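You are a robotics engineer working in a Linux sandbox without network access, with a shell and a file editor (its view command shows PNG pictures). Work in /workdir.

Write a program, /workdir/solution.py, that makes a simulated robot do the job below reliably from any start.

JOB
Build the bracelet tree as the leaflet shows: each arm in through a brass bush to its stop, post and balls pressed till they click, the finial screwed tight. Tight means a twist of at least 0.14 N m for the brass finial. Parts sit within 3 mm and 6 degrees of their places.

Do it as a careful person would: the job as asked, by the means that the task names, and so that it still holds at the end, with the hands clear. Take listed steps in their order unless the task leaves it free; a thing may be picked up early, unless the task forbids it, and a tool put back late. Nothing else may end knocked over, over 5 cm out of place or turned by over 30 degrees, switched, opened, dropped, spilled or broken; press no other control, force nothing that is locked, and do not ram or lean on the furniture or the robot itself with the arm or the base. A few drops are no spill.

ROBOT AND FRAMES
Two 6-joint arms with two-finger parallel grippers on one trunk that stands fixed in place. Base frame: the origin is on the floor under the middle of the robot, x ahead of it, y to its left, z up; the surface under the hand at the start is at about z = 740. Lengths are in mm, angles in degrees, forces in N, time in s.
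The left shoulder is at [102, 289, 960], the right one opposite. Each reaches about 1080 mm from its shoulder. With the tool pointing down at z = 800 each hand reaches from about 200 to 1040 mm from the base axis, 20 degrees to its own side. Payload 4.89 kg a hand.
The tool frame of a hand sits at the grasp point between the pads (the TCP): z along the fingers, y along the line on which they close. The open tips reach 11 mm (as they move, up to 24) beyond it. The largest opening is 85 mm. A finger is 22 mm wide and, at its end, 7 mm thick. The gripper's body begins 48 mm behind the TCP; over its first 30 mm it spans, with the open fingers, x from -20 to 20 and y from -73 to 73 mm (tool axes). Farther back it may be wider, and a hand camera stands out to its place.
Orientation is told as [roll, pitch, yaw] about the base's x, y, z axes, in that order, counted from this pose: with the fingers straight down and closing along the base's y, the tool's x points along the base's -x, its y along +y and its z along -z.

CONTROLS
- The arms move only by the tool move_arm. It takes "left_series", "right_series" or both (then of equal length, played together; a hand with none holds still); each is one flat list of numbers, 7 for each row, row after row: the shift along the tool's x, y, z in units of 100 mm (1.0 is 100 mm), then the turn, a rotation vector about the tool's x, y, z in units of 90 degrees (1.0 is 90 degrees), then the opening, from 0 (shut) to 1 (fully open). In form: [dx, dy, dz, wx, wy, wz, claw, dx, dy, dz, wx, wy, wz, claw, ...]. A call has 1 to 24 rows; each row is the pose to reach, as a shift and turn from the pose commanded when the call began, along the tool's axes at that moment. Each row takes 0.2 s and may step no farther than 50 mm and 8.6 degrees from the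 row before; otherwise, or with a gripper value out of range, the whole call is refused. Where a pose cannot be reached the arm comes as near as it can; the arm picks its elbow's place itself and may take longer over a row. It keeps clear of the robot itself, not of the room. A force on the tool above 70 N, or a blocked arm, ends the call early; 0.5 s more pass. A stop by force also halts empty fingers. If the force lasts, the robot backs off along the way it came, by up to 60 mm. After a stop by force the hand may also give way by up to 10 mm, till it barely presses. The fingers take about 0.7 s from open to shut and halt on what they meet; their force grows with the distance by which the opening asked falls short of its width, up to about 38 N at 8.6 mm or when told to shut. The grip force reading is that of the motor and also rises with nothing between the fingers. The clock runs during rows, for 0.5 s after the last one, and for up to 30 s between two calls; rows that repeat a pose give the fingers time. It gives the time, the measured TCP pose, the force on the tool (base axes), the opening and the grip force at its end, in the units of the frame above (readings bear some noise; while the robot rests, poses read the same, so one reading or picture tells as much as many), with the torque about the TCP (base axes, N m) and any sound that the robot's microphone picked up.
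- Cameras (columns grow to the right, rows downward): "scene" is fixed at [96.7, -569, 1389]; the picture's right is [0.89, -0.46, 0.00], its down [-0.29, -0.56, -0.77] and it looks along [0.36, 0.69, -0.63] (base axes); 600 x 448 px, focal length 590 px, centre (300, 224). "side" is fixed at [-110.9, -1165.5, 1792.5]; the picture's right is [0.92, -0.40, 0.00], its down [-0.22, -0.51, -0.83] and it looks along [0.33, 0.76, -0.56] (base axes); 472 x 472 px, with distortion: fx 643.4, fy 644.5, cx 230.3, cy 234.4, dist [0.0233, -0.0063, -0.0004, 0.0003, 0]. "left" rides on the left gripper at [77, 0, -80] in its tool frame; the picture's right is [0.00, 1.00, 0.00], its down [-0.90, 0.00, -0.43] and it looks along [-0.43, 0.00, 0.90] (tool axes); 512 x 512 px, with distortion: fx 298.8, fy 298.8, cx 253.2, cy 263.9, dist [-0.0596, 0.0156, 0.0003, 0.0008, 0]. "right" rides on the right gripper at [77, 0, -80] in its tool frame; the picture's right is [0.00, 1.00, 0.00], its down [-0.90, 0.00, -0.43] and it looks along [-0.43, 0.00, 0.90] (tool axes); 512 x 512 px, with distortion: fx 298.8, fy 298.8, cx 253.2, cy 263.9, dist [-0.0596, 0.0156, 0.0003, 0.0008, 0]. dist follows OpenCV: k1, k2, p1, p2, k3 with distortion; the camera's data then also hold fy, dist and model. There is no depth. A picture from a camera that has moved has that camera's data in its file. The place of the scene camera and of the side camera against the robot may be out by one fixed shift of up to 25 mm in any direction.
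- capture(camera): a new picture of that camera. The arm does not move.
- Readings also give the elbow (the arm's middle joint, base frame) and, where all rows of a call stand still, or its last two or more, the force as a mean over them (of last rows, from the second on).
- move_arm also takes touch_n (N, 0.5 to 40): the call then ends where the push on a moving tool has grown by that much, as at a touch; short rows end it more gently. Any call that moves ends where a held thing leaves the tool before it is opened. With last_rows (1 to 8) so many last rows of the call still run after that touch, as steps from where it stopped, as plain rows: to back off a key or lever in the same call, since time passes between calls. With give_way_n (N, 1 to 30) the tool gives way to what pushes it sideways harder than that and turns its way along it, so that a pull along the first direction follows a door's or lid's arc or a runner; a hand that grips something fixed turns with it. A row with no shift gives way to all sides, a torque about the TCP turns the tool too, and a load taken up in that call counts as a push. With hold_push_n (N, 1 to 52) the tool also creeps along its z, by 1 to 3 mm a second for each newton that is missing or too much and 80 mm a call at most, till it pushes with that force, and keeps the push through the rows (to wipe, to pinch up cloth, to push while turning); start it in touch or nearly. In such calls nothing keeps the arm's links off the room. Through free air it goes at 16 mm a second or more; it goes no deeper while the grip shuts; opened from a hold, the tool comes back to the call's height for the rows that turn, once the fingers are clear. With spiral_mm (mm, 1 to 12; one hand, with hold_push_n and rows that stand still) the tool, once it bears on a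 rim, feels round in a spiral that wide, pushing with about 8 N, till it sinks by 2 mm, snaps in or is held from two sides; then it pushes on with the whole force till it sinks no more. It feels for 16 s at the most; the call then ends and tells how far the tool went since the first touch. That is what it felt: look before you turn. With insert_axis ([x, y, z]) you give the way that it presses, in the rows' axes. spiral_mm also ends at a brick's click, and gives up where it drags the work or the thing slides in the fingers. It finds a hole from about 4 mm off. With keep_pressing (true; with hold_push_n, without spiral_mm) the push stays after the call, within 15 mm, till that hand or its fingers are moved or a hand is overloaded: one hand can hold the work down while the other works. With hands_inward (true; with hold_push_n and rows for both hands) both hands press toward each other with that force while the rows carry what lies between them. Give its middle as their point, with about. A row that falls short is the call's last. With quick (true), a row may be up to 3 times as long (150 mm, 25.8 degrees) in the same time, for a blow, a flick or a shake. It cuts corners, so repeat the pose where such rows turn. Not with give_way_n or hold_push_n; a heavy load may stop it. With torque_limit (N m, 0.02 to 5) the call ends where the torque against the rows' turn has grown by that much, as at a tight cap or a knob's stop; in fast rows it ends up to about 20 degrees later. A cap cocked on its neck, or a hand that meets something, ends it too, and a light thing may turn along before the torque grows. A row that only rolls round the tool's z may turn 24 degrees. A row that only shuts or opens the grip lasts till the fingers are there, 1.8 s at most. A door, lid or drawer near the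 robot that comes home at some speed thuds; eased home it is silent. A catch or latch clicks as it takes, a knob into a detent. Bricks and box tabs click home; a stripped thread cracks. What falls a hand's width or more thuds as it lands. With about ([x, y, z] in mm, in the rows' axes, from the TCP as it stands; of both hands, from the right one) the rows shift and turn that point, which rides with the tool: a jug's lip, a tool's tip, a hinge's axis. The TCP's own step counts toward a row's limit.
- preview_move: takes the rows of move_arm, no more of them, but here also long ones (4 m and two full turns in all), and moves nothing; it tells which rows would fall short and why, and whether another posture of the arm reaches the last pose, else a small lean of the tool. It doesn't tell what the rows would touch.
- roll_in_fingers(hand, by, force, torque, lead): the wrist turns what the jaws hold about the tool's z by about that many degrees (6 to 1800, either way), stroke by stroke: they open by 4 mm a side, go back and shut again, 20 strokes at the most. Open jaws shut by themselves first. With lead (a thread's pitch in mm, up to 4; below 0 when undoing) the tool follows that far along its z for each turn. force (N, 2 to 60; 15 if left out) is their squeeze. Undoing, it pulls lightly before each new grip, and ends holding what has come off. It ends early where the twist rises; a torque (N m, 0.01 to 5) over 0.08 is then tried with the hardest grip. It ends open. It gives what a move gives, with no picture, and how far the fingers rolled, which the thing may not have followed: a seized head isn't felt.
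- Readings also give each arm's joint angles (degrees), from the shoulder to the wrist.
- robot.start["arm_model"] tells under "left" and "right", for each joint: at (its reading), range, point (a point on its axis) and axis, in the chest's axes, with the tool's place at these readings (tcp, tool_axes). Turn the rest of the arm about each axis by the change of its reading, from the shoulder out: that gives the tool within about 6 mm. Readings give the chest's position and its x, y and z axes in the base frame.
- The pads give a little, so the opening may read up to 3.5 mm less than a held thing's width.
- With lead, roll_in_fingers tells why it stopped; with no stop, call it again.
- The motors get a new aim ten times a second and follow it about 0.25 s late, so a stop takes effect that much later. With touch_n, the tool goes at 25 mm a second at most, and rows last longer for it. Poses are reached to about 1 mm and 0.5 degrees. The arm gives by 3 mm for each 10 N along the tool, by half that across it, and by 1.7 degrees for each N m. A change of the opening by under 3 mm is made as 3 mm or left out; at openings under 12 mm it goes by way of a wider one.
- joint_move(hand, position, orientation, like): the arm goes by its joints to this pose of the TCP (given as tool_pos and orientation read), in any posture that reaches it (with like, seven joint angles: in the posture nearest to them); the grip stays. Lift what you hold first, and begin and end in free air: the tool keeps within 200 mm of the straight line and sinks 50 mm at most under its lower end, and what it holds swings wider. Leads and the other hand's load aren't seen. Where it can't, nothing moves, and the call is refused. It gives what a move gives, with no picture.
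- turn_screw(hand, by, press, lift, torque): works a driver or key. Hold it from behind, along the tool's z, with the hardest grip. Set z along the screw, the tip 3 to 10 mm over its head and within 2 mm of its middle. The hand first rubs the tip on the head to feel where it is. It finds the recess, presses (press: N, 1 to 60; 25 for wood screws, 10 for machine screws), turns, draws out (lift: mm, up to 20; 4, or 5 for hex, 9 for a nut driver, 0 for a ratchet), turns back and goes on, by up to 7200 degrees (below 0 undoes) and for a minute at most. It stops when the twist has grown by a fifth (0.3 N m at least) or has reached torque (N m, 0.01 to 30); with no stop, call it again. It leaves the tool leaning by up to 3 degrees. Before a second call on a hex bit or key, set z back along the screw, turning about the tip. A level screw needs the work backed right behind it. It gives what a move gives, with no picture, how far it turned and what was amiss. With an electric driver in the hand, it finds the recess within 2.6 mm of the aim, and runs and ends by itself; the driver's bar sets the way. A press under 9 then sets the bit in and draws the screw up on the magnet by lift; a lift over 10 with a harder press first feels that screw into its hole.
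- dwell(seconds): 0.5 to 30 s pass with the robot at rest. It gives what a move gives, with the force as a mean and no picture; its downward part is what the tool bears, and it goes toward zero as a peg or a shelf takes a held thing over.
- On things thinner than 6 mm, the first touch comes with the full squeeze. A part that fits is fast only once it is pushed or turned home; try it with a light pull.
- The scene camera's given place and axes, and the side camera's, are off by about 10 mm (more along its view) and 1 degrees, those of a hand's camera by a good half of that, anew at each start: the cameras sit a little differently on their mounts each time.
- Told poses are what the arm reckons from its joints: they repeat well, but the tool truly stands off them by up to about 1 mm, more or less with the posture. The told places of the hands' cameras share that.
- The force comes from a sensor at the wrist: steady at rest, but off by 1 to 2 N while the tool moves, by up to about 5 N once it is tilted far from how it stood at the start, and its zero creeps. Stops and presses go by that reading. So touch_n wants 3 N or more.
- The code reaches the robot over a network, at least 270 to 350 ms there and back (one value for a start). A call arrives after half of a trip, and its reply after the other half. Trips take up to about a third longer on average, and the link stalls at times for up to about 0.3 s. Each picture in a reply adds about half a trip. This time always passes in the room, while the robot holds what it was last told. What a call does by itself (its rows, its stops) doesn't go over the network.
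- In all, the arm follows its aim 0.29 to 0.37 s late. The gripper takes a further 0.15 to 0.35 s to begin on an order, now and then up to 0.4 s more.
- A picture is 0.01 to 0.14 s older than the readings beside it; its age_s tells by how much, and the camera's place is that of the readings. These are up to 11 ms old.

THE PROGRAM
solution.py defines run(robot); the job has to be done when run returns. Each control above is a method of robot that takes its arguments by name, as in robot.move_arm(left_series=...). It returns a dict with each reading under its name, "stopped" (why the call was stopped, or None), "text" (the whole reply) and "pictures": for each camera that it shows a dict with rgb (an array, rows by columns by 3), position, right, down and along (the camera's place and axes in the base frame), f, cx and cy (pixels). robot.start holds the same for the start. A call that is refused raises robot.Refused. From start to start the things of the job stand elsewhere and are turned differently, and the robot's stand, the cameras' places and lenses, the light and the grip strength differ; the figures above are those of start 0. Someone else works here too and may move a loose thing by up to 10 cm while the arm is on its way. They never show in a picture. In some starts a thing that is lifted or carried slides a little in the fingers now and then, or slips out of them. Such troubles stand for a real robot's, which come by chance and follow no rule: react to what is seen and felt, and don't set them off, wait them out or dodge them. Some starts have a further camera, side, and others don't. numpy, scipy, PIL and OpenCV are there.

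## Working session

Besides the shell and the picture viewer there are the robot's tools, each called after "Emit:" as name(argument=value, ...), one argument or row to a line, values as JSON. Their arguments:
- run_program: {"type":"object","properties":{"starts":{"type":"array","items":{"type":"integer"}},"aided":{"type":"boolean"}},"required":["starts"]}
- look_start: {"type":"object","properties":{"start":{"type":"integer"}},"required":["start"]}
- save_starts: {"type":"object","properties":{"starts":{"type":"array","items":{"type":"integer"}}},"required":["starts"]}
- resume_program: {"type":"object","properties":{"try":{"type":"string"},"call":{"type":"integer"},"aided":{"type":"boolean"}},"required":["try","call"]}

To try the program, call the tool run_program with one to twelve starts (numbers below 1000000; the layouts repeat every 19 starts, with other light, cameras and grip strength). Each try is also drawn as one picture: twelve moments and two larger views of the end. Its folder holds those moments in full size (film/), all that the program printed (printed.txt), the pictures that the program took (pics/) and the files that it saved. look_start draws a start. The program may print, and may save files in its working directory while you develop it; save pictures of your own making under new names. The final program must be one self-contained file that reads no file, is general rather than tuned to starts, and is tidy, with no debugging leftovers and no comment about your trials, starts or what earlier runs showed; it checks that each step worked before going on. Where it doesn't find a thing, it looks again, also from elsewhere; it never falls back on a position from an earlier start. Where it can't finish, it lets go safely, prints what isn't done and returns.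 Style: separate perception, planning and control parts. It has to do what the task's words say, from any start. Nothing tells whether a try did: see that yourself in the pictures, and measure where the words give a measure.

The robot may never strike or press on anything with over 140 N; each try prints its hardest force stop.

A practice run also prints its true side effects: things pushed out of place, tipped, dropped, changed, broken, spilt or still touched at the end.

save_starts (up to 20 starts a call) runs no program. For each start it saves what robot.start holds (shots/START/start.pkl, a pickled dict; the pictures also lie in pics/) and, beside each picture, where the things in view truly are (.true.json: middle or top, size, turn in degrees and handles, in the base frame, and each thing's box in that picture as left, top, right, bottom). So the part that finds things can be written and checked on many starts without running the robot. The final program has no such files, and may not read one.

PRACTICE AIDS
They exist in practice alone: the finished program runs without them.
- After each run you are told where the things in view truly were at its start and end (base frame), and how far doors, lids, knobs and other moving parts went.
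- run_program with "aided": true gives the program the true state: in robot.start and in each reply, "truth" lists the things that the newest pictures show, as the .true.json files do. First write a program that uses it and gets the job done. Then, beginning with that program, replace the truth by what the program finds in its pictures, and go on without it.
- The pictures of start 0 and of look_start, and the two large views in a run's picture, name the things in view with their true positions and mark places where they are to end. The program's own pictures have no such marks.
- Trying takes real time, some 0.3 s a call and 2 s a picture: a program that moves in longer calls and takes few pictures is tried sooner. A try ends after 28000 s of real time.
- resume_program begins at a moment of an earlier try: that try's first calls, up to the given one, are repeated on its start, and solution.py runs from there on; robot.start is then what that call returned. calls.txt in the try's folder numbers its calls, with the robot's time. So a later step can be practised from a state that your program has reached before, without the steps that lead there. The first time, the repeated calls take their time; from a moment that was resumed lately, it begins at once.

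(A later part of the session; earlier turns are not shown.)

```bash
cd /workdir && cat src/50_planning.py | tail -n +421; cat src/60_control.py
```

```text
    across, _, along = hold[:3, 2]
    rises = -across * np.sin(np.radians(leans)) - along * np.cos(np.radians(leans))
    slopes = np.degrees(np.arccos(np.clip(rises, -1, 1)))
    tilts = np.abs(slopes - angle_between(RESTING[shape].pose[:3, 2], Z))
    side = 120 if shape is BALL else 90
    badness = np.where(tilts < RIGHTING, tilts, 40 + np.abs(tilts - side) / 2)
    return badness.min(), leans[badness.argmin()]


def settled(shape, at):
    """How a part that is let go nearly upright comes to rest."""
    if shape in LONG:
        return at
    up = RESTING[shape].pose[:3, 2]
    level = pose(at[:3, 3], axes(up, at[:3, 0]))
    return shifted(level, Z * (TABLE + (BALL_FLAT if shape is BALL else 0) - level[2, 3]))


def landings(world, limb, part, hold):
    """Tool poses that lay a part, held so, on a free spot of the table; the handiest first."""
    shape, lean = part.shape, best_landing(part.shape, hold)[1]
    planner = world.close_planner(limb, OPENING[shape], [part])
    handy = np.array([540, limb.kinematics.side * 120, TABLE])
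    spots = level_grid((330, -420), (800, 480), 45, TABLE).reshape(-1, 3)
    load, others = shape.solids.at(hold), world.part_solids([part]) + world.furniture
    for spot in sorted(spots[world.room.space(spots) > 45], key=lambda spot: norm(spot - handy)):
        for azimuth in (0, 180, 45, -45, 135, -135, 90, -90):
            tool = pose(ORIGIN, leaning(azimuth, lean))
            tool = shifted(tool, spot - place(tool @ hold, shape.middle))
            tool = tips_clear(raised(tool, load, TABLE), shape, TABLE)
            points = load.at(tool).spheres()[:, :3]
            if (world.room.space(points).min() > 35 and others.distance(points).min() > 55
                    and pick_ease(planner, tool) > 10):
                yield tool


def nearest_seat(seat, part):
    """The seat, turned about its z to where the part fits with the least turn."""
    turn = azimuth_of(seat[:3, :3].T @ part.pose[:3, 0])
    period = part.shape.period
    return seat @ upright(ORIGIN, turn - wrap(turn, period) if period else turn)


def seating(part, seat):
    """The tool pose that puts a held part on a seat."""
    return nearest_seat(seat, part) @ inverse(part.offset)


def pick_ease(planner, tool):
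    return planner.ease([shifted(tool, Z * height) for height in (HOVER, 30)], [tool])


def seat_ease(planner, hold, seat, rise):
    """How easily a part, held so, comes down onto a seat from that high and is left there."""
    heights = np.linspace(rise, 0, 2 + int(rise / 40))
    tools = [shifted(seat, Z * height) @ inverse(hold) for height in heights]
    return planner.ease(tools + [backed(tools[-1], 70)])


def grasp_merit(world, limb, tool, ease):
    """Prefers room around the arm, an easy posture, and bare table under the open fingers."""
    effort = Planner.length(HOME_JOINTS, limb.kinematics.inverse(tool))
    space = world.room.space(place(tool, [(0, -28, 20), (0, 28, 20)])).min()
    return min(ease, 25) - effort / 150 + min(space, 12)


class Errand:
    """What a part is to be taken for: by which arms, and from how high it is to come down onto
    one of which seats on which other part."""

    def __init__(self, world, shape, limbs, seats=(), rise=0.0, target=None):
        self.world, self.shape, self.limbs = world, shape, limbs
        self.seats, self.rise, self.target = seats, rise, target

    def options(self, part, at=None):
        """Merit, arm and tool pose of each way to do it with a part, as it lies or at a pose."""
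        lying_part, options = Part(self.shape, part.pose if at is None else at), []
        for limb in self.limbs:
            picker = self.world.close_planner(limb, OPENING[self.shape], [part])
            placer = self.world.close_planner(limb, OPENING[self.shape], [part, self.target])
            for tool in grasps(lying_part):
                ease, hold = pick_ease(picker, tool), inverse(tool) @ lying_part.pose
                if ease > 2 and self.seats:
                    ease = min(ease, max(seat_ease(placer, hold, seat, self.rise) - 3
                                         for seat in self.seats))
                if ease > 2:
                    options.append((grasp_merit(self.world, limb, tool, ease), limb, tool))
        return options

    def grasp(self, parts):
        """The first of the parts that it can be done with, with the best arm and tool pose."""
        for part in parts:
            options = self.options(part)
            if options:
                return part, *max(options, key=lambda option: option[0])[1:]
        return None

    def lift_options(self, part, at=None):
        """Merit, arm and tool pose of each way to lift a part, as it lies or at a pose."""
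        lying_part, options = Part(self.shape, part.pose if at is None else at), []
        for limb in self.world.limbs:
            picker = self.world.close_planner(limb, OPENING[self.shape], [part])
            for tool in lifts(lying_part):
                ease, hold = pick_ease(picker, tool), inverse(tool) @ lying_part.pose
                if ease > 2:
                    off = abs(inverse(hold)[2, 3] - LIFT_GRIPS[self.shape][0]) * (self.shape in LONG)
                    merit = (grasp_merit(self.world, limb, tool, ease) - off / 4
                             - 2 * max(best_landing(self.shape, hold)[0] - 20, 0))
                    options.append((merit, limb, tool))
        return options

    def lift(self, parts):
        """A part, an arm and a tool pose with which it is lifted and laid down in a better way."""
        options = [(merit, part, limb, tool) for part in parts
                   for merit, limb, tool in self.lift_options(part)]
        for _, part, limb, tool in sorted(options, key=lambda option: -option[0]):
            if next(landings(self.world, limb, part, inverse(tool) @ part.pose), None) is not None:
                return part, limb, tool
        raise Setback(f"the {self.shape.name} can't be grasped where it lies")

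    def landing(self, limb):
        """The tool pose that lays the held part down so that it is easy to go on from there."""
        part, best = limb.load, (-math.inf, None)
        righted = best_landing(self.shape, part.offset)[0] < RIGHTING
        for tool in itertools.islice(landings(self.world, limb, part, part.offset), 60):
            at = tool @ part.offset
            options = (self.options(part, settled(self.shape, at)) if righted
                       else self.lift_options(part, at))
            merit = max((option[0] for option in options), default=-100)
            if merit > best[0]:
                best = merit, tool
            if merit > 15:
                break
        if best[1] is None:
            raise Setback(f"there is no room to lay the {self.shape.name} down")
        return best[1]


def hole_seat(hole):
    """An arm's pose at its stop, in the post's frame."""
    normal, height = hole
    return pose(Z * height, axes(-normal, Z))


def drooping(seat):
    """An arm without its ball hangs down by its knob as far as the bush lets it."""
    return seat @ pose(ORIGIN, rotation(DROOP * Y))


def ball_seat(arm):
    return arm @ pose(Z * PIN_TIP, rotation(180 * Y))


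def inserting(seat, depth):
    """The tool pose that holds an arm with its pin that deep in the post."""
    point = place(seat, Z * (ARM_GRIP - PIN_TIP - POST_SIDE / 2 + depth))
    return pose(point + 14 * Z, leaning(azimuth_of(seat[:3, 2]), 0))


def pushing(knob, way):
    """The tool pose whose shut fingers touch a knob from behind."""
    return pose(knob, leaning(azimuth_of(way), 28)) @ pose((11 + KNOB_RADIUS, 0, -15))


def poking(point, way):
    """The tool pose whose shut fingers have the leading edge of their tips at a point."""
    return pose(point, leaning(azimuth_of(way), 45)) @ pose((11, 0, -tip_reach(0)))


def clamping(arm):
    """The tool pose that grips an arm by its knob."""
    return pose(place(arm, KNOB * Z), leaning(azimuth_of(arm[:3, 2]), 50)) @ pose(-12 * Z)


def pressing(seat, gap):
    """The tool pose that holds a ball that far before its place on an arm."""
    return (pose(place(seat, Z * (PIN_TIP + gap)), leaning(azimuth_of(-seat[:3, 2]), 45))
            @ pose(-BALL_IN_TOOL))


def choose_bearing(world, tree, holes, knob_hand, with_ball):
    """The turn of the tree after which the hands work best at these holes; 0 if none is needed."""
    post, side, kinematics = tree[0], knob_hand.kinematics.side, knob_hand.kinematics
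    knob_planner, ball_planner = (world.close_planner(limb, 42, tree)
                                  for limb in (knob_hand, world.other(knob_hand)))

    def ease_at(turned, hole):
        seat, work = turned @ hole_seat(hole), knob_planner.work.at(turned @ inverse(post.pose))
        knob, way = place(seat, KNOB * Z), seat[:3, 2]
        tools = [pushing(knob - out * way, way) for out in (0, 60)]
        if not with_ball:
            tools += [inserting(seat, depth) for depth in (-50, ARM_DEPTH)]
            return knob_planner.working_at(work).ease(tools)
        holding = knob_planner.working_at(work).ease(
            tools + [backed(clamping(seat), back) for back in (0, 65)])
        if holding < 0:
            return holding
        work += kinematics.link_solids(kinematics.inverse(clamping(seat))).grown(15)
        tools = [shifted(pressing(seat, gap), up * Z) for gap, up in ((0, 0), (50, 0), (50, 30))]
        return min(holding, ball_planner.working_at(work).ease(tools))

    def ease(turn):
        return min(ease_at(post.pose @ upright(ORIGIN, turn), hole) for hole in holes)

    facing = azimuth_of(post.pose[:3, :3] @ holes[0][0])
    if 55 < side * facing < 115 and ease(0) > 20:
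        return 0.0
    options = [(min(ease(wrap(side * azimuth - facing)), 30) - abs(azimuth - 85) / 8, azimuth)
               for azimuth in range(25, 156, 6)]
    turn = wrap(side * max(options)[1] - facing)
    if ease(turn) < 5:
        raise Setback("the hands can't reach the tree from any side")
    return turn


def choose_top_grasp(world, tree, turn, leans=(0, 12)):
    """The arm and the side of the post's top from which the tree is turned most easily."""
    options = []
    for limb in world.limbs:
        planner = world.close_planner(limb, 52, tree)
        for side, lean in itertools.product((0, 180), leans):
            tools = [at_top(tree[0].pose @ upright(ORIGIN, angle), side, lean)
                     for angle in np.linspace(0, turn, 5)]
            ease = planner.ease(tools + [shifted(tool, Z * HOVER) for tool in tools[::4]])
            rolls = [limb.kinematics.inverse(tool)[5] for tool in tools] if ease > 5 else [0, 360]
            if np.abs(np.diff(rolls)).max() < 90:
                options.append((min(ease, 30) - lean - np.abs(rolls).max() / 20, limb, side, lean))
    if not options:
        raise Setback("no hand can turn the tree")
    return max(options, key=lambda option: option[0])[1:]


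def at_top(post, side, lean):
    return pose(place(post, Z * (POST_HEIGHT + 2)), leaning(azimuth_of(post[:3, 0]) + side, lean))


# ----------------------------------------------------------------------------------------------
# Control
# ----------------------------------------------------------------------------------------------

FULL_OPENING = 85.0


class Link:
    """Passes calls to the robot and hands each reply to both hands."""

    def __init__(self, robot):
        self.robot, self.clicks = robot, 0
        self.hands = [Hand(name, self, robot.start) for name in HANDS]

    def call(self, control, **arguments):
        try:
            reply = getattr(self.robot, control)(**arguments)
        except self.robot.Refused as refusal:
            raise Setback(f"the robot refused a call ({refusal})") from refusal
        self.clicks += any(word in str(reply.get("heard", "")) for word in ("snap", "click"))
        for hand in self.hands:
            hand.read(reply)
        return reply

    def move(self, ways, **options):
        """Plays equally long lists of tool poses for one or both hands. False if it ended early."""
        reply = self.call("move_arm", **{f"{hand.name}_series": hand.rows(poses)
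                                         for hand, poses in ways.items()}, **options)
        stopped, short = reply["stopped"], []
        if not stopped and any(hand.lags(poses[-1]) for hand, poses in ways.items()):
            self.call("dwell", seconds=1.0)
            short = [hand for hand, poses in ways.items() if hand.lags(poses[-1])]
        elif stopped and "blocked" in stopped:
            short = [hand for hand in ways if hand.name in stopped]
        for hand, poses in ways.items():
            hand.aim = hand.pose if stopped or hand in short else poses[-1]
        for hand in self.hands:
            hand.check_load()
        for hand in short:
            hand.bar(ways[hand][-1])
            raise Blocked(f"the {hand.name} hand fell short")
        return not stopped


class Hand(Limb):
    """One arm with its gripper and camera.

    aim: the pose that it was last told. way_out: poses that lead out of a tight place.
    in_passing: what it holds is only to be laid down again."""

    def __init__(self, name, link, start):
        super().__init__(name, np.add(start["chest position"], start["arm_model"][name]["point"][0]))
        self.link, self.camera = link, Camera(start["pictures"][name])
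        self.force, self.way_out, self.in_passing = np.zeros(3), [], False
        self.read(start)
        self.aim, self.claw = self.pose, min(self.opening / FULL_OPENING, 1.0)

    def read(self, reply):
        if f"{self.name}_tool_pos" in reply:
            turned = Rotation.from_euler("xyz", reply[f"{self.name}_orientation"], degrees=True)
            self.pose = pose(reply[f"{self.name}_tool_pos"], turned.as_matrix() @ leaning(0, 0))
            self.joints = np.delete(reply[f"{self.name}_joint angles"], 2)
            self.opening = float(np.clip(reply[f"{self.name}_opening"], 0, FULL_OPENING))
            self.force = np.array(reply[f"{self.name}_ft_force"], float)

    def rows(self, poses):
        steps = inverse(self.aim) @ np.array(poses)
        return np.column_stack([steps[:, :3, 3] / 100, rotation_vector(steps[:, :3, :3]) / 90,
                                np.full(len(steps), self.claw)]).ravel().tolist()

    def lags(self, tool):
        """Whether the tool is farther from a pose than the force on it explains."""
        distance, angle = separation(self.pose, tool)
        return max(distance, 2 * angle) > 5 + 0.7 * norm(self.force)

    def bar(self, tool):
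        joints = self.kinematics.inverse(tool)
        self.barred += [] if joints is None else [joints]

    def reaches(self, poses):
        """Asks the robot whether it can follow the poses, and bars the first that it can't."""
        reply = self.link.call("preview_move", **{f"{self.name}_series": self.rows(poses)})
        refused = re.search(r"fall short: row (\d+)", reply["text"])
        if refused:
            self.bar(poses[int(refused[1]) - 1])
        return not refused

    def legs(self, poses):
        """Splits tool poses into runs that fit one call, each to be played before the next."""
        while poses:
            count = next((i for i, p in enumerate(poses[:24]) if separation(self.aim, p)[1] > 110), 24)
            yield poses[:count]
            poses = poses[count:]

    def follow(self, poses, **options):
        """Moves through tool poses. False if the move ended early."""
        return all(self.link.move({self: leg}, **options) for leg in self.legs(poses))

    def glide(self, goal, step=25.0, turn=6.0, **options):
        return self.follow(line(self.aim, goal, step, turn) + [goal], **options)

    def shift(self, way, step=25.0, **options):
        return self.glide(shifted(self.aim, way), step, **options)

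    def rest(self):
        """Stands still for a moment. Returns the mean force."""
        self.follow([self.aim] * 3)
        return self.force

    def settle(self, goal):
        """Goes to a near pose in free air and corrects by the readings till it is there."""
        self.glide(goal, 10)
        for tolerance in (0.35, 0.4, 0.5, 0.6, 0.7):
            distance, angle = separation(self.pose, goal)
            if max(distance, angle) < tolerance or distance > 5:
                break
            self.follow([self.aim @ blend(np.eye(4), inverse(self.pose) @ goal, 0.6)] * 2)
        if separation(self.pose, goal)[0] > 2:
            raise Setback(f"the {self.name} hand doesn't come to its pose")

    def feed(self, way, distance, step, limit):
        """Advances in short steps, kept on its line by the readings, till the push has grown by
        the limit or something clicks. Returns the growth of the push."""
        unloaded, start, clicks, push = self.rest(), self.position, self.link.clicks, 0.0
        count = math.ceil(distance / step)
        for _ in range(count):
            drift = self.position - start
            drift = (drift - way * (drift @ way)) * (norm(self.force - unloaded) < 1.5)
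            self.follow([shifted(self.aim, way * distance / count - 0.6 * drift)] * 3)
            push = (unloaded - self.force) @ way
            if push > limit or self.link.clicks > clicks:
                break
        return push

    def slide(self, goal, step):
        """Slides a part along another to a pose. Where it snags, draws back and tries again a
        little to one side. False if it doesn't get there."""
        way = axes(goal[:3, 3] - self.aim[:3, 3], self.aim[:3, 1])
        for aside in (ORIGIN, *(size * axis for size in (0.7, -0.7, 1.3, -1.3) for axis in (X, Y))):
            end = shifted(goal, way @ aside)
            if aside is not ORIGIN:
                self.glide(shifted(end, -way[:, 2] * (norm(goal[:3, 3] - self.position) + 5)), 3)
            if self.glide(end, step, touch_n=5):
                return True
        return False

    def ease_off(self):
        """Stops pressing on what it touches."""
        self.glide(self.pose, 4)

    def give_way(self, unloaded):
        """Moves along with the force on the tool till it bears next to nothing."""
        for _ in range(5):
            load = self.rest() - unloaded
            if norm(load) < 2.2:
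                break
            self.shift(1.3 * unit(load))

    def set_opening(self, opening):
        if abs(opening - self.claw * FULL_OPENING) > 2:
            self.claw = opening / FULL_OPENING
            self.follow([self.aim] * 3)

    def clamp(self, width):
        self.set_opening(0)
        if abs(self.opening - width) > 3.5:
            self.rest()
        if abs(self.opening - width) > 3.5:
            raise Setback(f"the {self.name} hand shut on {self.opening:.0f} mm instead of {width:.0f}")

    def hold(self, part):
        self.clamp(part.shape.width)
        self.load = part
        part.attach(self)

    def let_go(self, part, carrier=None):
        self.load = None
        part.attach(carrier)
        self.set_opening(OPENING[part.shape])

    def check_load(self):
        if self.load and self.opening < self.load.shape.width - 6:
            part, self.load = self.load, None
            part.fall()
            raise Slip(f"the {part.shape.name} slipped out of the {self.name} hand")

    def withdraw(self):
        while self.way_out:
            goal = self.way_out[0]
            if not (self.load and separation(self.aim, goal)[0] > 5 and self.slide(goal, 5)):
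                self.glide(goal, 5 if self.load else 15)
            self.way_out.pop(0)

    def roll(self, **arguments):
        """Turns what the fingers grip, stroke by stroke. True if the twist has ended that."""
        reply = self.link.call("roll_in_fingers", hand=self.name, force=20, **arguments)
        self.aim, self.claw = self.pose, self.opening / FULL_OPENING
        return "twist" in (reply["stopped"] or "")

    def screw(self, torque, lead):
        """Screws on what the fingers grip. True once it has taken the torque."""
        return any(self.roll(by=1080, torque=torque, lead=lead) for _ in range(4))

    def look(self):
        picture = self.link.call("capture", camera=self.name)["pictures"][self.name]
        robot = union(hand.solids for hand in self.link.hands)
        return View(self.camera, told_camera_pose(picture), robot, picture["rgb"])


class Motion:
    """Planned moves through free air."""

    def __init__(self, world):
        self.world, self.random = world, np.random.default_rng(0)

    def travel(self, hand, goal):
        hand.withdraw()
        for _ in range(6):
            if max(separation(hand.pose, goal)) < 2.5:
                return
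            hand.aim = hand.pose
            poses = self.world.planner(hand).path(hand.joints, goal, self.random) or []
            with contextlib.suppress(Blocked):
                for leg in itertools.takewhile(hand.reaches, hand.legs(poses)):
                    if not hand.follow(leg):
                        raise Setback(f"the {hand.name} hand met something on its way")
        raise Blocked(f"no free way for the {hand.name} hand")

    def park(self, hand):
        self.travel(hand, self.world.parking(hand))

    def approach(self, hand, goal, opening=None):
        """Travels with the fingers at an opening. The other arm stands aside first, unless it is
        at work, or waits with a part and isn't in the way."""
        other = self.world.other(hand)
        hand.withdraw()
        if opening is not None:
            hand.set_opening(opening)
        if other.load and self.world.apart(hand, [goal, backed(goal, -60)], other.pose):
            with contextlib.suppress(Blocked):
                return self.travel(hand, goal)
        if not other.way_out:
            self.park(other)
        return self.travel(hand, goal)


def press_together(holder, presser, way, limit):
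    """One hand pushes along the way while the other keeps its place against it, till something
    clicks, the push has grown by the limit or a grip slides. True at a click."""
    link, start, unloaded = holder.link, holder.position, presser.rest()
    clicks, push, touched = link.clicks, 0.0, presser.position
    for _ in range(30):
        lag = (holder.position - start) @ way + (1.1 if push > 2 else 0)
        link.move({holder: [shifted(holder.aim, -lag * way)] * 3,
                   presser: [shifted(presser.aim, 1.1 * way)] * 3})
        push = (unloaded - presser.force) @ way
        if push < 4:
            touched = presser.position
        if link.clicks > clicks or push > limit or (presser.position - touched) @ way > 7:
            break
    link.move({hand: line(hand.aim, hand.pose, 1e3, 90) * 3 for hand in (holder, presser)})
    return link.clicks > clicks
```

```bash
cd /workdir && cat src/65_sight.py
```

```text
# ----------------------------------------------------------------------------------------------
# Looking: moves that serve perception
# ----------------------------------------------------------------------------------------------

KIT = {FOOT: 1, POST: 1, ARM: 5, COLLAR: 1, FINIAL: 1, BALL: 5}
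UNSEEN_WALLS = (box((1010, 0, 1000), (400, 3000, 2000)) + box((0, 755, 1000), (3000, 400, 2000))
                + box((0, -755, 1000), (3000, 400, 2000)) + box((-435, 0, 1000), (400, 3000, 2000)))
STANDING = [4, 4, 0.7, 0.3, 0.3, 3]


def stood_up(at, pivot):
    """A pose on the foot's top, set upright about its pivot."""
    level = upright(Z * (TABLE + FOOT_HEIGHT), azimuth_of(at[:3, 0]))
    return shifted(level, (place(at, pivot) - place(level, pivot)) * (1, 1, 0))


class Sight:
    """Keeps what the world knows up to date, by taking the hands' cameras where they see it."""

    def __init__(self, world, motion):
        self.world, self.motion = world, motion
        self.leaflet = self.centre = self.far_views = None
        self.random = np.random.default_rng(0)

    def look_from(self, hand, tools):
        """Views from those of the tool poses that a way leads to."""
        views = []
        for tool in tools:
            with contextlib.suppress(Blocked):
                self.motion.travel(hand, tool)
                views.append(hand.look())
        return views

    def sweep(self, choose_poses):
        """Each hand in turn looks from some poses. Returns the views of each."""
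        views = []
        for hand in self.world.limbs:
            self.motion.park(self.world.other(hand))
            views.append(self.look_from(hand, choose_poses(self.world.planner(hand), hand)))
        return views

    def survey_room(self):
        """From high up, calibrates the cameras roughly and finds the walls, foot and leaflet."""
        world = self.world
        world.furniture, world.litter_height = UNSEEN_WALLS, 285
        for hand in world.limbs:
            hand.shift(Z * max(1120 - hand.position[2], 0))
            hand.shift(np.clip(hand.position, (0, -400, 0), (560, 400, 2000)) - hand.position)
        self.far_views = self.sweep(survey_poses)
        for views in self.far_views:
            balance_colours(views)
        points = np.concatenate([calibrate(views) for views in self.far_views])
        room = Room(sum(self.far_views, []))
        foot = Finder(room.views, room.low, room.high, Solids()).find(FOOT, 1, Solids())
        if not foot:
            raise Setback("the foot isn't seen")
        self.centre = foot[0].pose[:3, 3]
        self.leaflet = find_leaflet(points[norm(points - self.centre) < 560])
        world.furniture, world.litter_height = room.walls() + leaflet_solids(self.leaflet), 230

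    def survey_parts(self):
        """Calibrates the cameras closely on the leaflet, and finds the parts and what else stands
        on the table."""
        world, leaflet = self.world, self.leaflet
        near_views = self.sweep(lambda planner, hand: calibration_poses(planner, hand, leaflet))
        points = np.concatenate([calibrate(a + b) for a, b in zip(self.far_views, near_views)])
        self.leaflet = find_leaflet(points[norm(points - leaflet[:3, 3]) < 320])
        world.room, world.parts = Room(sum(self.far_views + near_views, [])), []
        finder = self._finder(world.room.views, self.centre, 680)
        for shape, count in KIT.items():
            fits = finder.find(shape, count, world.part_solids())
            world.parts += [Part(shape, fit.pose) for fit in fits]
        self.furnish()
        for shape, count in KIT.items():
            if len(world.loose(shape)) < count:
                self.search(shape, count, [part.middle for part in world.parts])
                self.furnish()

    def furnish(self):
        world, leaflet = self.world, leaflet_solids(self.leaflet)
        clutter = world.room.clutter(world.part_solids() + leaflet)
        world.furniture, world.litter_height = world.room.walls() + leaflet + clutter, 35

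    def _finder(self, views, centre, reach):
        room = self.world.room
        mounted = union(part.solids for part in self.world.parts if part.carrier is not None)
        return Finder(views, np.maximum(room.low - 20, centre[:2] - reach),
                      np.minimum(room.high, centre[:2] + reach),
                      leaflet_solids(self.leaflet) + mounted)

    def _nearest_hand(self, point):
        return min(self.world.limbs,
                   key=lambda limb: norm(limb.kinematics.base - point) + 300 * bool(limb.load))

    def _clear_view(self, hand):
        hand.withdraw()
        if not hand.load:
            hand.set_opening(FULL_OPENING)

    def _overhead(self, hand, centre):
        self.motion.park(self.world.other(hand))
        self._clear_view(hand)
        views = self.look_from(hand, overhead_poses(self.world.planner(hand), centre))
        return views or [hand.look()]

    def search(self, shape, count, centres):
        """Looks around one place after another till it knows where so many loose parts lie."""
        world, visited, found = self.world, [], []
        others = world.part_solids(world.loose(shape))
        for centre in centres:
            if any(norm((centre - other)[:2]) < 150 for other in visited):
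                continue
            visited.append(centre)
            views = self._overhead(self._nearest_hand(centre), centre)
            taken = others + union(shape.solids.at(at) for at in found)
            finder = self._finder(views, centre, 250 + norm(shape.solids.half).max())
            found += [fit.pose for fit in finder.find(shape, count - len(found), taken, True)
                      if world.furniture.distance(place(fit.pose, [shape.middle])).min() > 0]
            if len(found) == count:
                break
        else:
            raise Setback(f"{count - len(found)} of the {shape.name}s not found")
        world.parts += [Part(shape, None) for _ in range(count - len(world.loose(shape)))]
        for part, at in zip(world.loose(shape), found):
            part.pose, part.astray = at, False

    def find_again(self, part):
        """Finds a loose part that isn't where it was, and the loose ones like it."""
        alike, room = self.world.loose(part.shape), self.world.room
        known = [other.pose for other in alike if not other.astray]
        places = level_grid(room.low + 130, room.high, 260, TABLE).reshape(-1, 3)
        places = sorted(places, key=lambda point: norm(point - part.middle))[:8]
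        self.search(part.shape, len(alike), [part.middle, *(p.middle for p in alike), *places])
        for ball in alike if part.shape is BALL else ():
            before = next((at for at in known if norm(at[:3, 3] - ball.position) < 8), None)
            if before is None:
                self.examine(ball)
            else:
                ball.pose = pose(ball.position, before[:3, :3])

    def examine(self, ball):
        """Looks at a ball from all sides to find its hole."""
        hand, ball.astray = self._nearest_hand(ball.position), True
        self.motion.park(self.world.other(hand))
        self._clear_view(hand)
        views = self.look_from(hand, ring_poses(self.world.planner(hand), ball.position))
        subject = self.world.subject(ball, FALLEN[BALL].doubt)
        fit, = measure([subject], views, 1.0)
        if fit.good:
            centre = fit.pose[:3, 3]
            views = [view for view in views if view.has_in_sight(centre, subject.others.grown(10))]
            ball.pose = pose(centre, axes(hole_direction(centre, views), heading(3)))
        ball.astray = False

    def loose(self, shape):
        """The loose parts of a shape, those nearest to the foot first, looked for if astray."""
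        for part in self.world.loose(shape):
            if part.astray:
                self.find_again(part)
        return sorted(self.world.loose(shape), key=lambda part: norm(part.position - self.centre))

    def find_tree(self, tree):
        """Finds the post, with all that is joined to it, from high above where it stood."""
        world, post = self.world, tree[0]
        shape = Shape("tree", union(part.solids for part in tree).at(inverse(post.pose)), POST.marks)
        for hand in world.limbs:
            self.motion.park(hand)
        hand = self._nearest_hand(post.position)
        with world.keeping_above(POST_HEIGHT + 70):
            views = self._overhead(hand, post.position)
        finder = Finder(views, post.position[:2] - 220, post.position[:2] + 220,
                        leaflet_solids(self.leaflet))
        for guess, _ in itertools.islice(finder.guesses(FOOT), 3):
            fit = likeliest(shape, [guess @ turn for turn in turns(15)],
                            [6, 6, 1, 0.3, 0.3, 8], world.part_solids(tree), views)
            if fit.support > 0.5:
                post.pose, post.astray = stood_up(fit.pose, ORIGIN), False
                return
        raise Setback("the tree isn't found")

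    def glance(self, hand, part):
        """Measures a resting part from where the hand is. False if it isn't seen there."""
        views, resting = [hand.look()], RESTING[part.shape]
        subject = self.world.subject(part, resting.doubt)
        fit, = measure([subject], views)
        if part.shape is POST:
            fit = resting.fit(POST, fit.pose, subject.others, views)
        if fit.good:
            part.pose = fit.pose
        return fit.good

    def watch(self, hand, subjects, known=(), tools=None, distance=185):
        """Takes the two views of the subjects that tell most."""
        self._clear_view(hand)
        planner, views = self.world.planner(hand), []
        if tools is None:
            target = np.mean([(s.pose @ s.hinge)[:3, 3] for s in subjects], 0)
            tools = poses_around(planner, target, (distance, distance + 65))
            if len(tools) < 12:
                tools += poses_around(planner, target, (distance + 135, distance + 215))
        while len(views) < 2:
            if len(tools) < 2:
                raise Setback(f"the {hand.name} hand has no place to look from")
            pair = telling_pair(hand, self.world.other(hand), tools, subjects, known, self.random)
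            tools = [tool for tool in tools if not any(tool is taken for taken in pair)]
            views += self.look_from(hand, in_travel_order(planner, hand.joints, pair))
        return views

    def sees(self, hand, part, doubt):
        """Whether a part shows near its pose from where the hand is; if so, it is set there."""
        fit, = measure([self.world.subject(part, doubt)], [hand.look()])
        if fit.good:
            part.pose = fit.pose
        return fit.good

    def confirms(self, hand, part):
        """Whether a part shows near its pose from two sides; if so, it is set there."""
        subject = self.world.subject(part, [3, 3, 5, 3, 3, 0])
        fit, = measure([subject], self.watch(hand, [subject]), 1.0)
        if fit.good:
            part.pose = fit.pose
        return fit.good

    def locate(self, target, pivot, views, focus=120.0, subjects=()):
        """Measures the foot or the standing post, and other subjects against it. Returns the
        poses of those, with None for one that isn't seen."""
        subjects = [self.world.subject(target, STANDING, pivot, focus), *subjects]
        fit, *fits = measure(subjects, views, 1.0 if len(views) > 1 else 0.01)
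        if not fit.good:
            target.astray = True
            raise Setback(f"the {target.shape.name} isn't seen where it stood")
        target.pose = stood_up(fit.pose, pivot)
        return [target.pose @ inverse(fit.pose) @ other.pose if other.good else None for other in fits]

    def relate(self, hand, target, target_pivot, pivot):
        """Measures the held part and its target in the same pictures, with both cameras."""
        world, part, watcher = self.world, hand.load, self.world.other(hand)
        subject = world.subject(part, [4, 4, 4, 3, 3, 3 if part.shape.period else 0], pivot, 30)
        views = [hand.look()]
        views += self.watch(watcher, [world.subject(target, STANDING, target_pivot, 30), subject], views)
        self.motion.park(watcher)
        seen, = self.locate(target, target_pivot, views, 30, [subject])
        if seen is None:
            raise Setback(f"the {part.shape.name} isn't seen in the hand")
        part.pose = seen

    def find_pin(self, hand, arm):
        """Measures an arm's pin with the hand that is to press the ball on it."""
        self._clear_view(hand)
        subject = self.world.subject(arm, [2.5, 2.5, 5, 2, 2, 0], Z * PIN_TIP, 40)
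        tools = poses_beside(self.world.planner(hand), pressing(arm.pose, 40))
        fit, = measure([subject], self.watch(hand, [subject], tools=tools))
        if not fit.good:
            raise Setback("the arm's pin isn't seen")
        arm.pose = fit.pose

    def arm_gaps(self, hand, post, arms, balls):
        """How far arms with their balls are from their stops; all their play where not seen."""
        self.motion.park(self.world.other(hand))
        subjects = [Subject(ARM_ENDS, arm.pose, [0.7, 0.7, 4, 2, 1.5, 0],
                            self.world.part_solids([arm, ball]) + arm.solids[[1]], ORIGIN)
                    for arm, ball in zip(arms, balls)]
        middle = place(inverse(post.pose), np.mean([arm.position for arm in arms], 0))
        views = self.watch(hand, subjects, distance=260)
        seen = self.locate(post, middle, views, 120, subjects)
        return [ARM_PLAY if at is None else (post.position - at[:3, 3])[:2] @ at[:2, 2]
                for at in seen]

    def finial_gap(self, post, finial):
        """How far the finial stands over the post's top; None if it isn't there."""
        hand = self._nearest_hand(post.position)
        self.motion.park(self.world.other(hand))
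        subject = self.world.subject(finial, [1, 1, 4, 2, 2, 0])
        seen, = self.locate(post, Z * POST_HEIGHT, self.watch(hand, [subject]), 60, [subject])
        if seen is None:
            return None
        finial.pose = seen
        return seen[2, 3] - post.position[2] - POST_HEIGHT
```

```bash
cd /workdir && cat src/70_job.py
```

```text
# ----------------------------------------------------------------------------------------------
# Handling: taking, lining up and leaving parts
# ----------------------------------------------------------------------------------------------


class Handling:
    """What the hands do with any part."""

    def __init__(self, robot):
        self.link = Link(robot)
        self.hands = self.link.hands
        self.world = World(self.hands)
        self.motion = Motion(self.world)
        self.sight = Sight(self.world, self.motion)
        self.takers = {}

    def taker(self, shape):
        """The hand that holds such a part, else the one that can take most of the loose ones; if
        that leaves it open, the one that was chosen last, or that on whose side they lie."""
        for hand in self.hands:
            if hand.load and hand.load.shape is shape:
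                return hand
        parts = self.sight.loose(shape)
        self.takers[shape] = max(self.hands, key=lambda hand: (
            sum(bool(Errand(self.world, shape, [hand]).options(part)) for part in parts),
            hand is self.takers.get(shape),
            hand.kinematics.side * sum(part.position[1] - self.sight.centre[1] for part in parts)))
        return self.takers[shape]

    def choose(self, errand):
        """A part that the errand can be done with, and the hand and tool pose that grasp it. Where
        none lies well, one is first laid down in a better way."""
        for _ in range(6):
            parts = self.sight.loose(errand.shape)
            choice = errand.grasp(parts)
            if choice:
                return choice
            part, hand, planned = errand.lift(parts)
            if self.pick(hand, part, planned, in_passing=True):
                self.put_down(hand, errand)
        raise Setback(f"the {errand.shape.name} doesn't come to lie well")

    def take(self, shape, hands, seats=(), rise=0.0, target=None):
        """Has a part of that shape in one of the hands, which it returns."""
        for hand in hands:
            if hand.load and hand.load.shape is shape:
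                return hand
        for _ in range(3):
            part, hand, planned = self.choose(Errand(self.world, shape, hands, seats, rise, target))
            if self.pick(hand, part, planned):
                return hand
        raise Setback(f"the {shape.name} isn't where it is looked for")

    def pick(self, hand, part, planned, in_passing=False):
        """Looks at a part from above its planned grasp and lifts it. False if it has moved."""
        hand.in_passing = in_passing
        self.motion.approach(hand, shifted(planned, Z * HOVER), OPENING[part.shape])
        part.astray = not self.sight.glance(hand, part)
        tools = [tool for tool in (lifts if in_passing else grasps)(part)
                 if max(separation(tool, planned)) < 12]
        if part.astray or not tools:
            return False
        grasp = min(tools, key=lambda tool: separation(tool, planned)[1])
        hand.way_out = [shifted(grasp, Z * HOVER)]
        part.astray = True
        hand.glide(shifted(grasp, Z * 45))
        if not hand.glide(grasp, 5, touch_n=7) and hand.position[2] > grasp[2, 3] + 3:
            hand.bar(grasp)
            raise Setback(f"the fingers met something above the {part.shape.name}")
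        hand.settle(grasp)
        hand.hold(part)
        part.astray = False
        hand.shift(Z * 16, 5)
        hand.glide(hand.way_out.pop(), 15)
        return True

    def put_down(self, hand, errand=None):
        """Lays the held part on a free spot, from which the errand can be done if one is given."""
        part = hand.load
        tool = (errand or Errand(self.world, part.shape, [hand])).landing(hand)
        self.motion.approach(hand, shifted(tool, Z * HOVER))
        hand.way_out = [shifted(tool, Z * HOVER)]
        hand.glide(shifted(tool, Z * 25))
        hand.glide(tool, 3, touch_n=4)
        hand.ease_off()
        hand.let_go(part)
        part.astray = part.shape not in LONG
        hand.withdraw()

    def best_seat(self, hand, target, seats, rise, liking=lambda seat: 0):
        planner = self.world.close_planner(hand, OPENING[hand.load.shape], [hand.load, target])
        eases = [seat_ease(planner, hand.load.offset, target.pose @ seat, rise) for seat in seats]
        if max(eases) < 0:
            hand.in_passing = True
            raise Setback(f"the {hand.load.shape.name}'s place is out of reach")
        return max(zip(eases, seats), key=lambda pair: min(pair[0], 25) + liking(pair[1]))[1]

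    def line_up(self, hand, target, seat, away, target_pivot, pivot):
        """Holds the part in line with a seat, given in the target's frame, and that far from it.
        Returns the tool pose that seats it."""
        goal = shifted(target.pose @ seat, away) @ inverse(hand.load.offset)
        for _ in range(3):
            self.motion.approach(hand, goal)
            self.sight.relate(hand, target, target_pivot, pivot)
            goal = shifted(seating(hand.load, target.pose @ seat), away)
            distance, angle = separation(hand.pose, goal)
            if distance < 7 and angle < 3.5:
                hand.way_out = [goal]
                return shifted(goal, -away)
        raise Setback(f"the {hand.load.shape.name} doesn't come in line")

    @contextlib.contextmanager
    def at_seat(self, hand, rest=None):
        """For moves that bring the held part onto its seat. If it slips meanwhile, the step goes
        on provided that it shows where it would come to rest; without such a pose, where it was."""
        part, hold = hand.load, hand.load.offset
        try:
            yield
        except Slip:
            part.pose = hand.pose @ hold if rest is None else rest
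            hand.set_opening(OPENING[part.shape])
            if not self.sight.confirms(hand, part):
                part.fall()
                raise
            part.astray = False

    def come_free(self):
        """Frees both hands from whatever a failed try left them at."""
        for hand in sorted(self.hands, key=lambda hand: not hand.load):
            if hand.way_out and not hand.load and hand.claw == 0 and hand.opening > 3:
                hand.ease_off()
                hand.set_opening(min(hand.opening + 16, FULL_OPENING))
            hand.withdraw()

    def put_back(self, everything=True):
        """Lays down what the hands hold, or only what they hold in passing."""
        for hand in self.hands:
            if hand.load and (everything or hand.in_passing):
                self.put_down(hand)

    def give_up(self):
        """Lays down what is held and takes the hands clear, as far as that can be done."""
        for action in (self.come_free, self.put_back, self.come_free):
            with contextlib.suppress(Setback):
                action()
        for hand in self.hands:
            with contextlib.suppress(Setback):
                if hand.load:
                    hand.way_out = [hand.aim]
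                    hand.shift(Z * (TABLE - hand.position[2]), 5, touch_n=4)
                    hand.let_go(hand.load)
                self.motion.park(hand)


# ----------------------------------------------------------------------------------------------
# The job
# ----------------------------------------------------------------------------------------------

TRIES = 9
TIGHT = 0.2
QUARTERS = turns(90)


class Assembly(Handling):
    """The steps of the leaflet. Each can be begun again after a setback."""

    def __init__(self, robot):
        super().__init__(robot)
        self.foot = self.post = self.finial = None
        self.arms, self.balls, self.fastened = {}, {}, set()

    def steps(self):
        """Pairs of what a step achieves and the call that does it, in the leaflet's order."""
        arms = [(f"arm {index + 1} in its bush", functools.partial(self.fit_arm, index))
                for index in range(5)]
        balls = [(f"ball on arm {index + 1}", functools.partial(self.fit_ball, index))
                 for index in (3, 4, 0, 1, 2)]
        return [("room surveyed", self.sight.survey_room), ("parts found", self.find_parts),
                ("post pressed into the foot", self.fit_post),
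                ("collar on the post", self.fit_collar), *arms, *balls,
                ("arms checked at their stops", self.check_arms),
                ("finial screwed tight", self.fit_finial), ("last look", self.finish)]

    def attempt(self, step):
        for failures in range(TRIES):
            try:
                self.come_free()
                if self.post and self.post.astray and self.foot.carrier:
                    self.sight.find_tree(self.tree)
                self.put_back(everything=failures in (3, 5, 7))
                return step()
            except Setback as setback:
                print(f"setback: {setback}")
        raise Setback("too many setbacks")

    @property
    def tree(self):
        """The post, then all that is joined to it."""
        def stands_on_post(part):
            return isinstance(part, Part) and (part is self.post or stands_on_post(part.carrier))

        return [self.post] + [part for part in self.world.parts if stands_on_post(part.carrier)]

    def seat(self, index):
        return self.post.pose @ hole_seat(HOLES[index])

    def knob_hand(self, index):
        """The hand on whose side an arm's knob is."""
        return min(self.hands, key=lambda hand: hand.kinematics.side * self.seat(index)[1, 2])

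    def find_parts(self):
        self.sight.survey_parts()
        self.foot, self.post, self.finial = (self.world.loose(s)[0] for s in (FOOT, POST, FINIAL))

    def fit_post(self):
        if self.foot.carrier is None:
            self.set_post()
        if self.post not in self.fastened:
            self.press_post()

    def set_post(self):
        foot, post, rise = self.sight.loose(FOOT)[0], self.post, TENON_LENGTH + 24
        hand = self.take(POST, self.hands, [foot.pose @ seat for seat in QUARTERS], rise)
        side = self.taker(ARM).kinematics.side
        seat = self.best_seat(hand, foot, QUARTERS, rise,
                              lambda seat: 6 * side * (foot.pose @ seat)[1, 0])
        home = self.line_up(hand, foot, seat, Z * rise, ORIGIN, -Z * TENON_LENGTH / 2)
        seat = nearest_seat(foot.pose, post)
        with self.at_seat(hand, shifted(seat, 3 * Z)):
            self.sink_tenon(hand, home)
        post.pose = seat
        foot.attach(post)
        hand.let_go(post)
        hand.withdraw()

    def sink_tenon(self, hand, home):
        hand.settle(shifted(home, Z * (TENON_LENGTH + 4)))
        clicks = self.link.clicks
        hand.feed(-Z, 12, 2, 5)
        if hand.position[2] - home[2, 3] > TENON_LENGTH - 4:
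            raise Setback("the tenon met the rim of the socket")
        hand.feed(-Z, 20, 2, 6)
        if self.link.clicks == clicks:
            hand.feed(-Z, 26, 2, 45)
        if self.link.clicks > clicks:
            self.fastened.add(self.post)
        elif hand.position[2] - home[2, 3] > 5:
            raise Setback("the tenon sticks in the socket")
        hand.ease_off()
        hand.way_out = [backed(hand.aim, 70)]

    def reach_top(self, hand, side, lean, opening):
        """Takes the hand over the post's top. Returns the tool pose that grips it."""
        above = shifted(at_top(self.post.pose, side, lean), Z * HOVER)
        self.motion.approach(hand, above, 52)
        self.sight.locate(self.post, Z * POST_HEIGHT, [hand.look()])
        hand.set_opening(opening)
        grasp = at_top(self.post.pose, side, lean)
        hand.way_out = [shifted(grasp, Z * HOVER)]
        hand.glide(shifted(grasp, Z * 45))
        return grasp

    def press_post(self):
        """Presses on the post's top with the finger tips, one on each side of the stud."""
        hand, side, lean = choose_top_grasp(self.world, self.tree, 0)
        hand.settle(shifted(self.reach_top(hand, side, lean, 14), Z * (tip_reach(14) + 4)))
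        clicks = self.link.clicks
        hand.feed(-Z, 50, 2, 70)
        if self.link.clicks == clicks:
            raise Setback("the post didn't click")
        self.fastened.add(self.post)
        hand.withdraw()

    def fit_collar(self):
        post, top = self.post, POST_HEIGHT
        if any(part.shape is COLLAR for part in self.tree):
            return
        rise = top + STUD_LENGTH + 16
        hand = self.take(COLLAR, self.hands, [post.pose @ seat for seat in QUARTERS], rise, post)
        home = self.line_up(hand, post, self.best_seat(hand, post, QUARTERS, rise), Z * rise,
                            Z * top, ORIGIN)
        collar, seat = hand.load, nearest_seat(post.pose, hand.load)
        with self.at_seat(hand, seat):
            hand.settle(shifted(home, Z * (top + 4)))
            if hand.feed(-Z, 14, 2, 4) > 4:
                raise Setback("the collar met the top of the post")
            if hand.slide(shifted(home, Z * 4), 5):
                hand.feed(-Z, 8, 1.5, 2.5)
            if hand.position[2] - home[2, 3] > 4:
                raise Setback("the collar sticks on the post")
            hand.ease_off()
            hand.way_out = [backed(hand.aim, 70)]
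        collar.pose = seat
        hand.let_go(collar, post)
        hand.withdraw()

    def face(self, index, knob_hand, with_ball=False):
        """Turns the tree on the table, where that is needed, for work at one of its faces."""
        holes = [hole for hole in HOLES if hole[0] is HOLES[index][0]]
        turn = choose_bearing(self.world, self.tree, holes, knob_hand, with_ball)
        parts = math.ceil(abs(turn) / 130) if abs(turn) > 4 else 0
        for _ in range(parts):
            self.turn_tree(turn / parts)

    def turn_tree(self, turn):
        post = self.post
        hand, side, lean = choose_top_grasp(self.world, self.tree, turn)
        grasp = self.reach_top(hand, side, lean, 52)
        if not hand.glide(grasp, 5, touch_n=6):
            raise Setback("the fingers met something at the top of the post")
        hand.settle(grasp)
        hand.clamp(POST_SIDE)
        start, hold = post.pose, inverse(hand.pose) @ post.pose
        held = inverse(start) @ hand.aim
        angles = np.linspace(0, turn, 2 + int(abs(turn) / 2.5))
        try:
            hand.follow([start @ upright(ORIGIN, angle) @ held for angle in [*angles, turn]])
        finally:
            post.pose = stood_up(hand.pose @ hold, Z * POST_HEIGHT)
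            hand.way_out = [shifted(hand.pose, Z * HOVER)]
        hand.ease_off()
        hand.set_opening(52)
        hand.withdraw()

    def fit_arm(self, index):
        if index not in self.arms:
            self.insert_arm(index)
        self.push_home(index)

    def insert_arm(self, index):
        post, (normal, height), hand = self.post, HOLES[index], self.taker(ARM)
        if not hand.load:
            self.face(index, hand)
        arm, way = self.take(ARM, [hand]).load, self.seat(index)[:3, 2]
        roll = leaning(azimuth_of(way), 0) @ arm.offset[:3, 0]
        seat = inverse(post.pose) @ pose(place(post.pose, Z * height), axes(way, roll))
        outside = PIN_TIP + POST_SIDE / 2
        home = self.line_up(hand, post, seat, -way * (outside + 18),
                            Z * height + normal * POST_SIDE / 2, Z * SHOULDER)
        way = self.seat(index)[:3, 2]
        hand.way_out = [shifted(home, -way * (outside + 25))]
        hand.settle(shifted(home, -way * (outside + 3)))
        with self.at_seat(hand):
            if hand.feed(way, 20, 2.5, 3) > 3:
                raise Setback("the arm met the rim of its bush")
            if not hand.slide(shifted(home, -way * (outside - ARM_DEPTH)), 3):
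                raise Setback("the arm sticks in its bush")
            hand.way_out = [shifted(hand.aim, up * Z - back * way) for up, back in ((38, 8), (45, 50))]
        self.arms[index] = arm
        hand.let_go(arm, post)

    def push_home(self, index):
        """Pushes an arm by its knob till its ring meets the bush."""
        hand, arm, seat = self.knob_hand(index), self.arms[index], self.seat(index)
        way = seat[:3, 2]
        out = max((seat[:3, 3] - arm.position) @ way, 0)
        home = pushing(place(seat, KNOB * Z) - 3 * Z, way)
        self.motion.approach(hand, shifted(home, -way * (out + 22)), 0)
        hand.way_out = [shifted(home, -way * 35)]
        if hand.glide(shifted(home, -way * 4), 3, touch_n=4):
            hand.feed(way, 9, 1.1, 1.8)
        short = (home[:3, 3] - hand.position) @ way
        if short > 4:
            arm.pose = shifted(seat, -way * short)
            raise Setback("an arm doesn't go to its stop")
        arm.pose = seat
        hand.withdraw()

    def fit_ball(self, index):
        if index not in self.balls:
            self.set_ball(index)
        if self.balls[index] not in self.fastened:
            self.squeeze_ball(index)

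    def set_ball(self, index):
        """One hand holds the arm by its knob, and the other presses a ball on its pin. The ball is
        fetched last, if the holding arm leaves room for that."""
        arm, presser = self.arms[index], self.taker(BALL)
        holder, ball, grasp = self.world.other(presser), presser.load, None
        if not ball:
            self.face(index, holder, with_ball=True)
            ball, _, grasp = self.choose(Errand(self.world, BALL, [presser]))
            if not self.world.apart(presser, [grasp, shifted(grasp, Z * HOVER)],
                                    clamping(self.seat(index))):
                ball = self.take(BALL, [presser]).load
        if separation(arm.pose, self.seat(index))[0] > 3:
            self.push_home(index)
        self.hold_knob(holder, index)
        self.sight.find_pin(presser, arm)
        if not presser.load and not self.pick(presser, ball, grasp):
            raise Setback("the ball isn't where it is looked for")
        self.bring_ball(presser, arm)
        self.press_ball(holder, presser, arm)
        self.balls[index], ball.pose = ball, ball_seat(arm.pose)
        presser.let_go(ball, arm)
        presser.withdraw()
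        holder.feed(arm.pose[:3, 2], 12, 1, 2.5)
        holder.ease_off()
        arm.pose = self.seat(index)
        holder.set_opening(44)
        holder.withdraw()

    def bring_ball(self, hand, arm):
        """Takes the held ball before an arm's pin and measures it there. It crosses the table low,
        since a ball that falls from high up rolls out of reach."""
        below = pressing(arm.pose, 60)
        if below[2, 3] > hand.position[2] + 35:
            with contextlib.suppress(Blocked):
                self.motion.travel(hand, shifted(below, Z * (hand.position[2] - below[2, 3])))
        self.motion.travel(hand, pressing(arm.pose, 32))
        if not self.sight.sees(hand, hand.load, [3, 3, 3, 0, 0, 0]):
            raise Setback("the ball isn't seen in the hand")

    def press_ball(self, holder, presser, arm):
        ball, seat, way = presser.load, ball_seat(arm.pose), -arm.pose[:3, 2]
        home, held_at = seating(ball, seat), holder.position

        def gap():
            return (home[:3, 3] - presser.position + holder.position - held_at) @ way

        presser.way_out = [shifted(home, -way * 45)]
        presser.settle(shifted(home, -way * 13))
        with self.at_seat(presser, shifted(seat, -way * 3)):
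            presser.feed(way, 9, 1.5, 2.5)
            if gap() > 6:
                presser.feed(way, 6, 1.2, 3.5)
            if gap() > 6:
                raise Setback("the ball met the pin off its hole")
            if press_together(holder, presser, way, 30):
                self.fastened.add(ball)
            elif gap() > 4:
                raise Setback("the ball sticks on the pin")

    def hold_knob(self, hand, index):
        """Grips an arm by its drooping knob and holds it level, just short of its stop."""
        self.motion.approach(hand, backed(clamping(drooping(self.seat(index))), 60), 44)
        self.sight.locate(self.post, Z * HOLES[index][1], [hand.look()])
        seat = self.seat(index)
        grasp, level = clamping(drooping(seat)), seat @ pose(-Z)
        hand.way_out = [backed(grasp, 60)]
        if not hand.glide(grasp, 5, touch_n=6):
            raise Setback("the fingers met something at the knob")
        unloaded = hand.rest()
        hand.clamp(2 * KNOB_RADIUS)
        hand.settle(clamping(level))
        hand.give_way(unloaded)
        self.arms[index].pose = level

    def squeeze_ball(self, index):
        """Presses a ball that sits on its pin home with the tips of the shut fingers, which can
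        push harder than a grip holds."""
        ball, holder = self.balls[index], self.knob_hand(index)
        presser, way = self.world.other(holder), self.seat(index)[:3, 2]
        self.motion.approach(presser, pressing(self.seat(index), 50), 44)
        if not self.sight.sees(presser, ball, [3, 3, 6, 0, 0, 0]):
            del self.balls[index]
            ball.fall()
            raise Setback("the ball fell off its pin")
        seat = self.seat(index) @ pose(-2 * Z)
        knob_end = poking(place(seat, (KNOB - KNOB_RADIUS) * Z), way)
        ball_end = poking(place(seat, (PIN_TIP + BALL_RADIUS) * Z), -way)
        for hand, end, out in ((holder, knob_end, -way), (presser, ball_end, way)):
            self.motion.approach(hand, shifted(end, out * 30), 0)
            hand.way_out = [shifted(end, out * 40)]
            hand.settle(shifted(end, out * 12))
        holder.feed(way, 12, 2, 3)
        presser.feed(-way, 16, 1.5, 2.5)
        if not press_together(holder, presser, -way, 55):
            raise Setback("the ball didn't click")
        self.fastened.add(ball)
        presser.withdraw()
        holder.feed(way, 8, 1, 2.5)
        holder.withdraw()

    def check_arms(self):
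        """Measures the arms against the post, and pushes home those that are short of their stop."""
        for indices in ((0, 1, 2), (3, 4)):
            hand = self.knob_hand(indices[0])
            gaps = self.sight.arm_gaps(hand, self.post, [self.arms[index] for index in indices],
                                       [self.balls[index] for index in indices])
            short = {index: gap for index, gap in zip(indices, gaps) if gap > 1.6}
            for index, gap in short.items():
                self.arms[index].pose = self.seat(index) @ pose(-Z * gap)
            for index in short:
                self.face(index, hand)
                self.push_home(index)
            if short:
                raise Setback("arms had slid back from their stops")

    def fit_finial(self):
        post, finial = self.post, self.finial
        if finial not in self.fastened:
            self.screw_finial(self.loosen_finial() if finial.carrier is post else self.set_finial())
        gap = self.sight.finial_gap(post, finial)
        if gap is None or gap > 2:
            self.fastened.discard(finial)
        if gap is None:
            finial.fall()
            raise Setback("the finial fell off the stud")
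        if finial not in self.fastened:
            raise Setback("the finial isn't screwed down")

    def screw_finial(self, hand):
        """The last twist may turn the tree on the table, so it is then found anew."""
        self.post.astray = True
        if hand.screw(TIGHT, THREAD_LEAD):
            self.fastened.add(self.finial)
        self.finial.pose = self.post.pose @ pose(Z * POST_HEIGHT)
        hand.way_out = [shifted(hand.pose, Z * 90)]
        self.sight.find_tree(self.tree)

    def set_finial(self):
        """Sets the finial on the stud. Returns the hand that grips it."""
        post, finial, top, rise = self.post, self.finial, Z * POST_HEIGHT, STUD_LENGTH + 16
        seats = [upright(top, angle) for angle in range(0, 360, 20)]
        hand = self.take(FINIAL, self.hands, [post.pose @ seat for seat in seats], rise, post)

        def roll(seat):
            joints = hand.kinematics.inverse(post.pose @ seat @ inverse(finial.offset))
            return 180 if joints is None else abs(joints[5])

        seat = self.best_seat(hand, post, seats, rise, lambda seat: -roll(seat) / 10)
        home = self.line_up(hand, post, seat, Z * rise, top, ORIGIN)
        with self.at_seat(hand, post.pose @ pose(top + Z * (STUD_LENGTH - 2))):
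            hand.settle(shifted(home, Z * (STUD_LENGTH + 2)))
            if hand.feed(-Z, 8, 1, 3) < 3:
                raise Setback("the finial didn't meet the stud")
        gripped, hand.load = hand.load, None
        finial.attach(post)
        return hand if gripped else self.loosen_finial()

    def loosen_finial(self):
        """Undoes a finial that isn't down by a turn. Returns the hand that grips it."""
        hand, side, lean = choose_top_grasp(self.world, self.tree, 0, leans=(0,))
        grasp = self.reach_top(hand, side, lean, OPENING[FINIAL])
        grasp[2, 3] = self.finial.position[2] + FINIAL_GRIP
        hand.settle(grasp)
        hand.roll(by=-360, lead=-THREAD_LEAD)
        hand.clamp(FINIAL.width)
        hand.feed(-Z, 6, 1, 3)
        return hand

    def finish(self):
        self.check_arms()
        for hand in self.hands:
            self.motion.park(hand)


def run(robot):
    assembly = Assembly(robot)
    steps = assembly.steps()
    try:
        while steps:
            assembly.attempt(steps[0][1])
            steps.pop(0)
    except Setback:
        assembly.give_up()
        print("not done:", "; ".join(name for name, _ in steps))
    else:
        print("the bracelet tree is built")
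```

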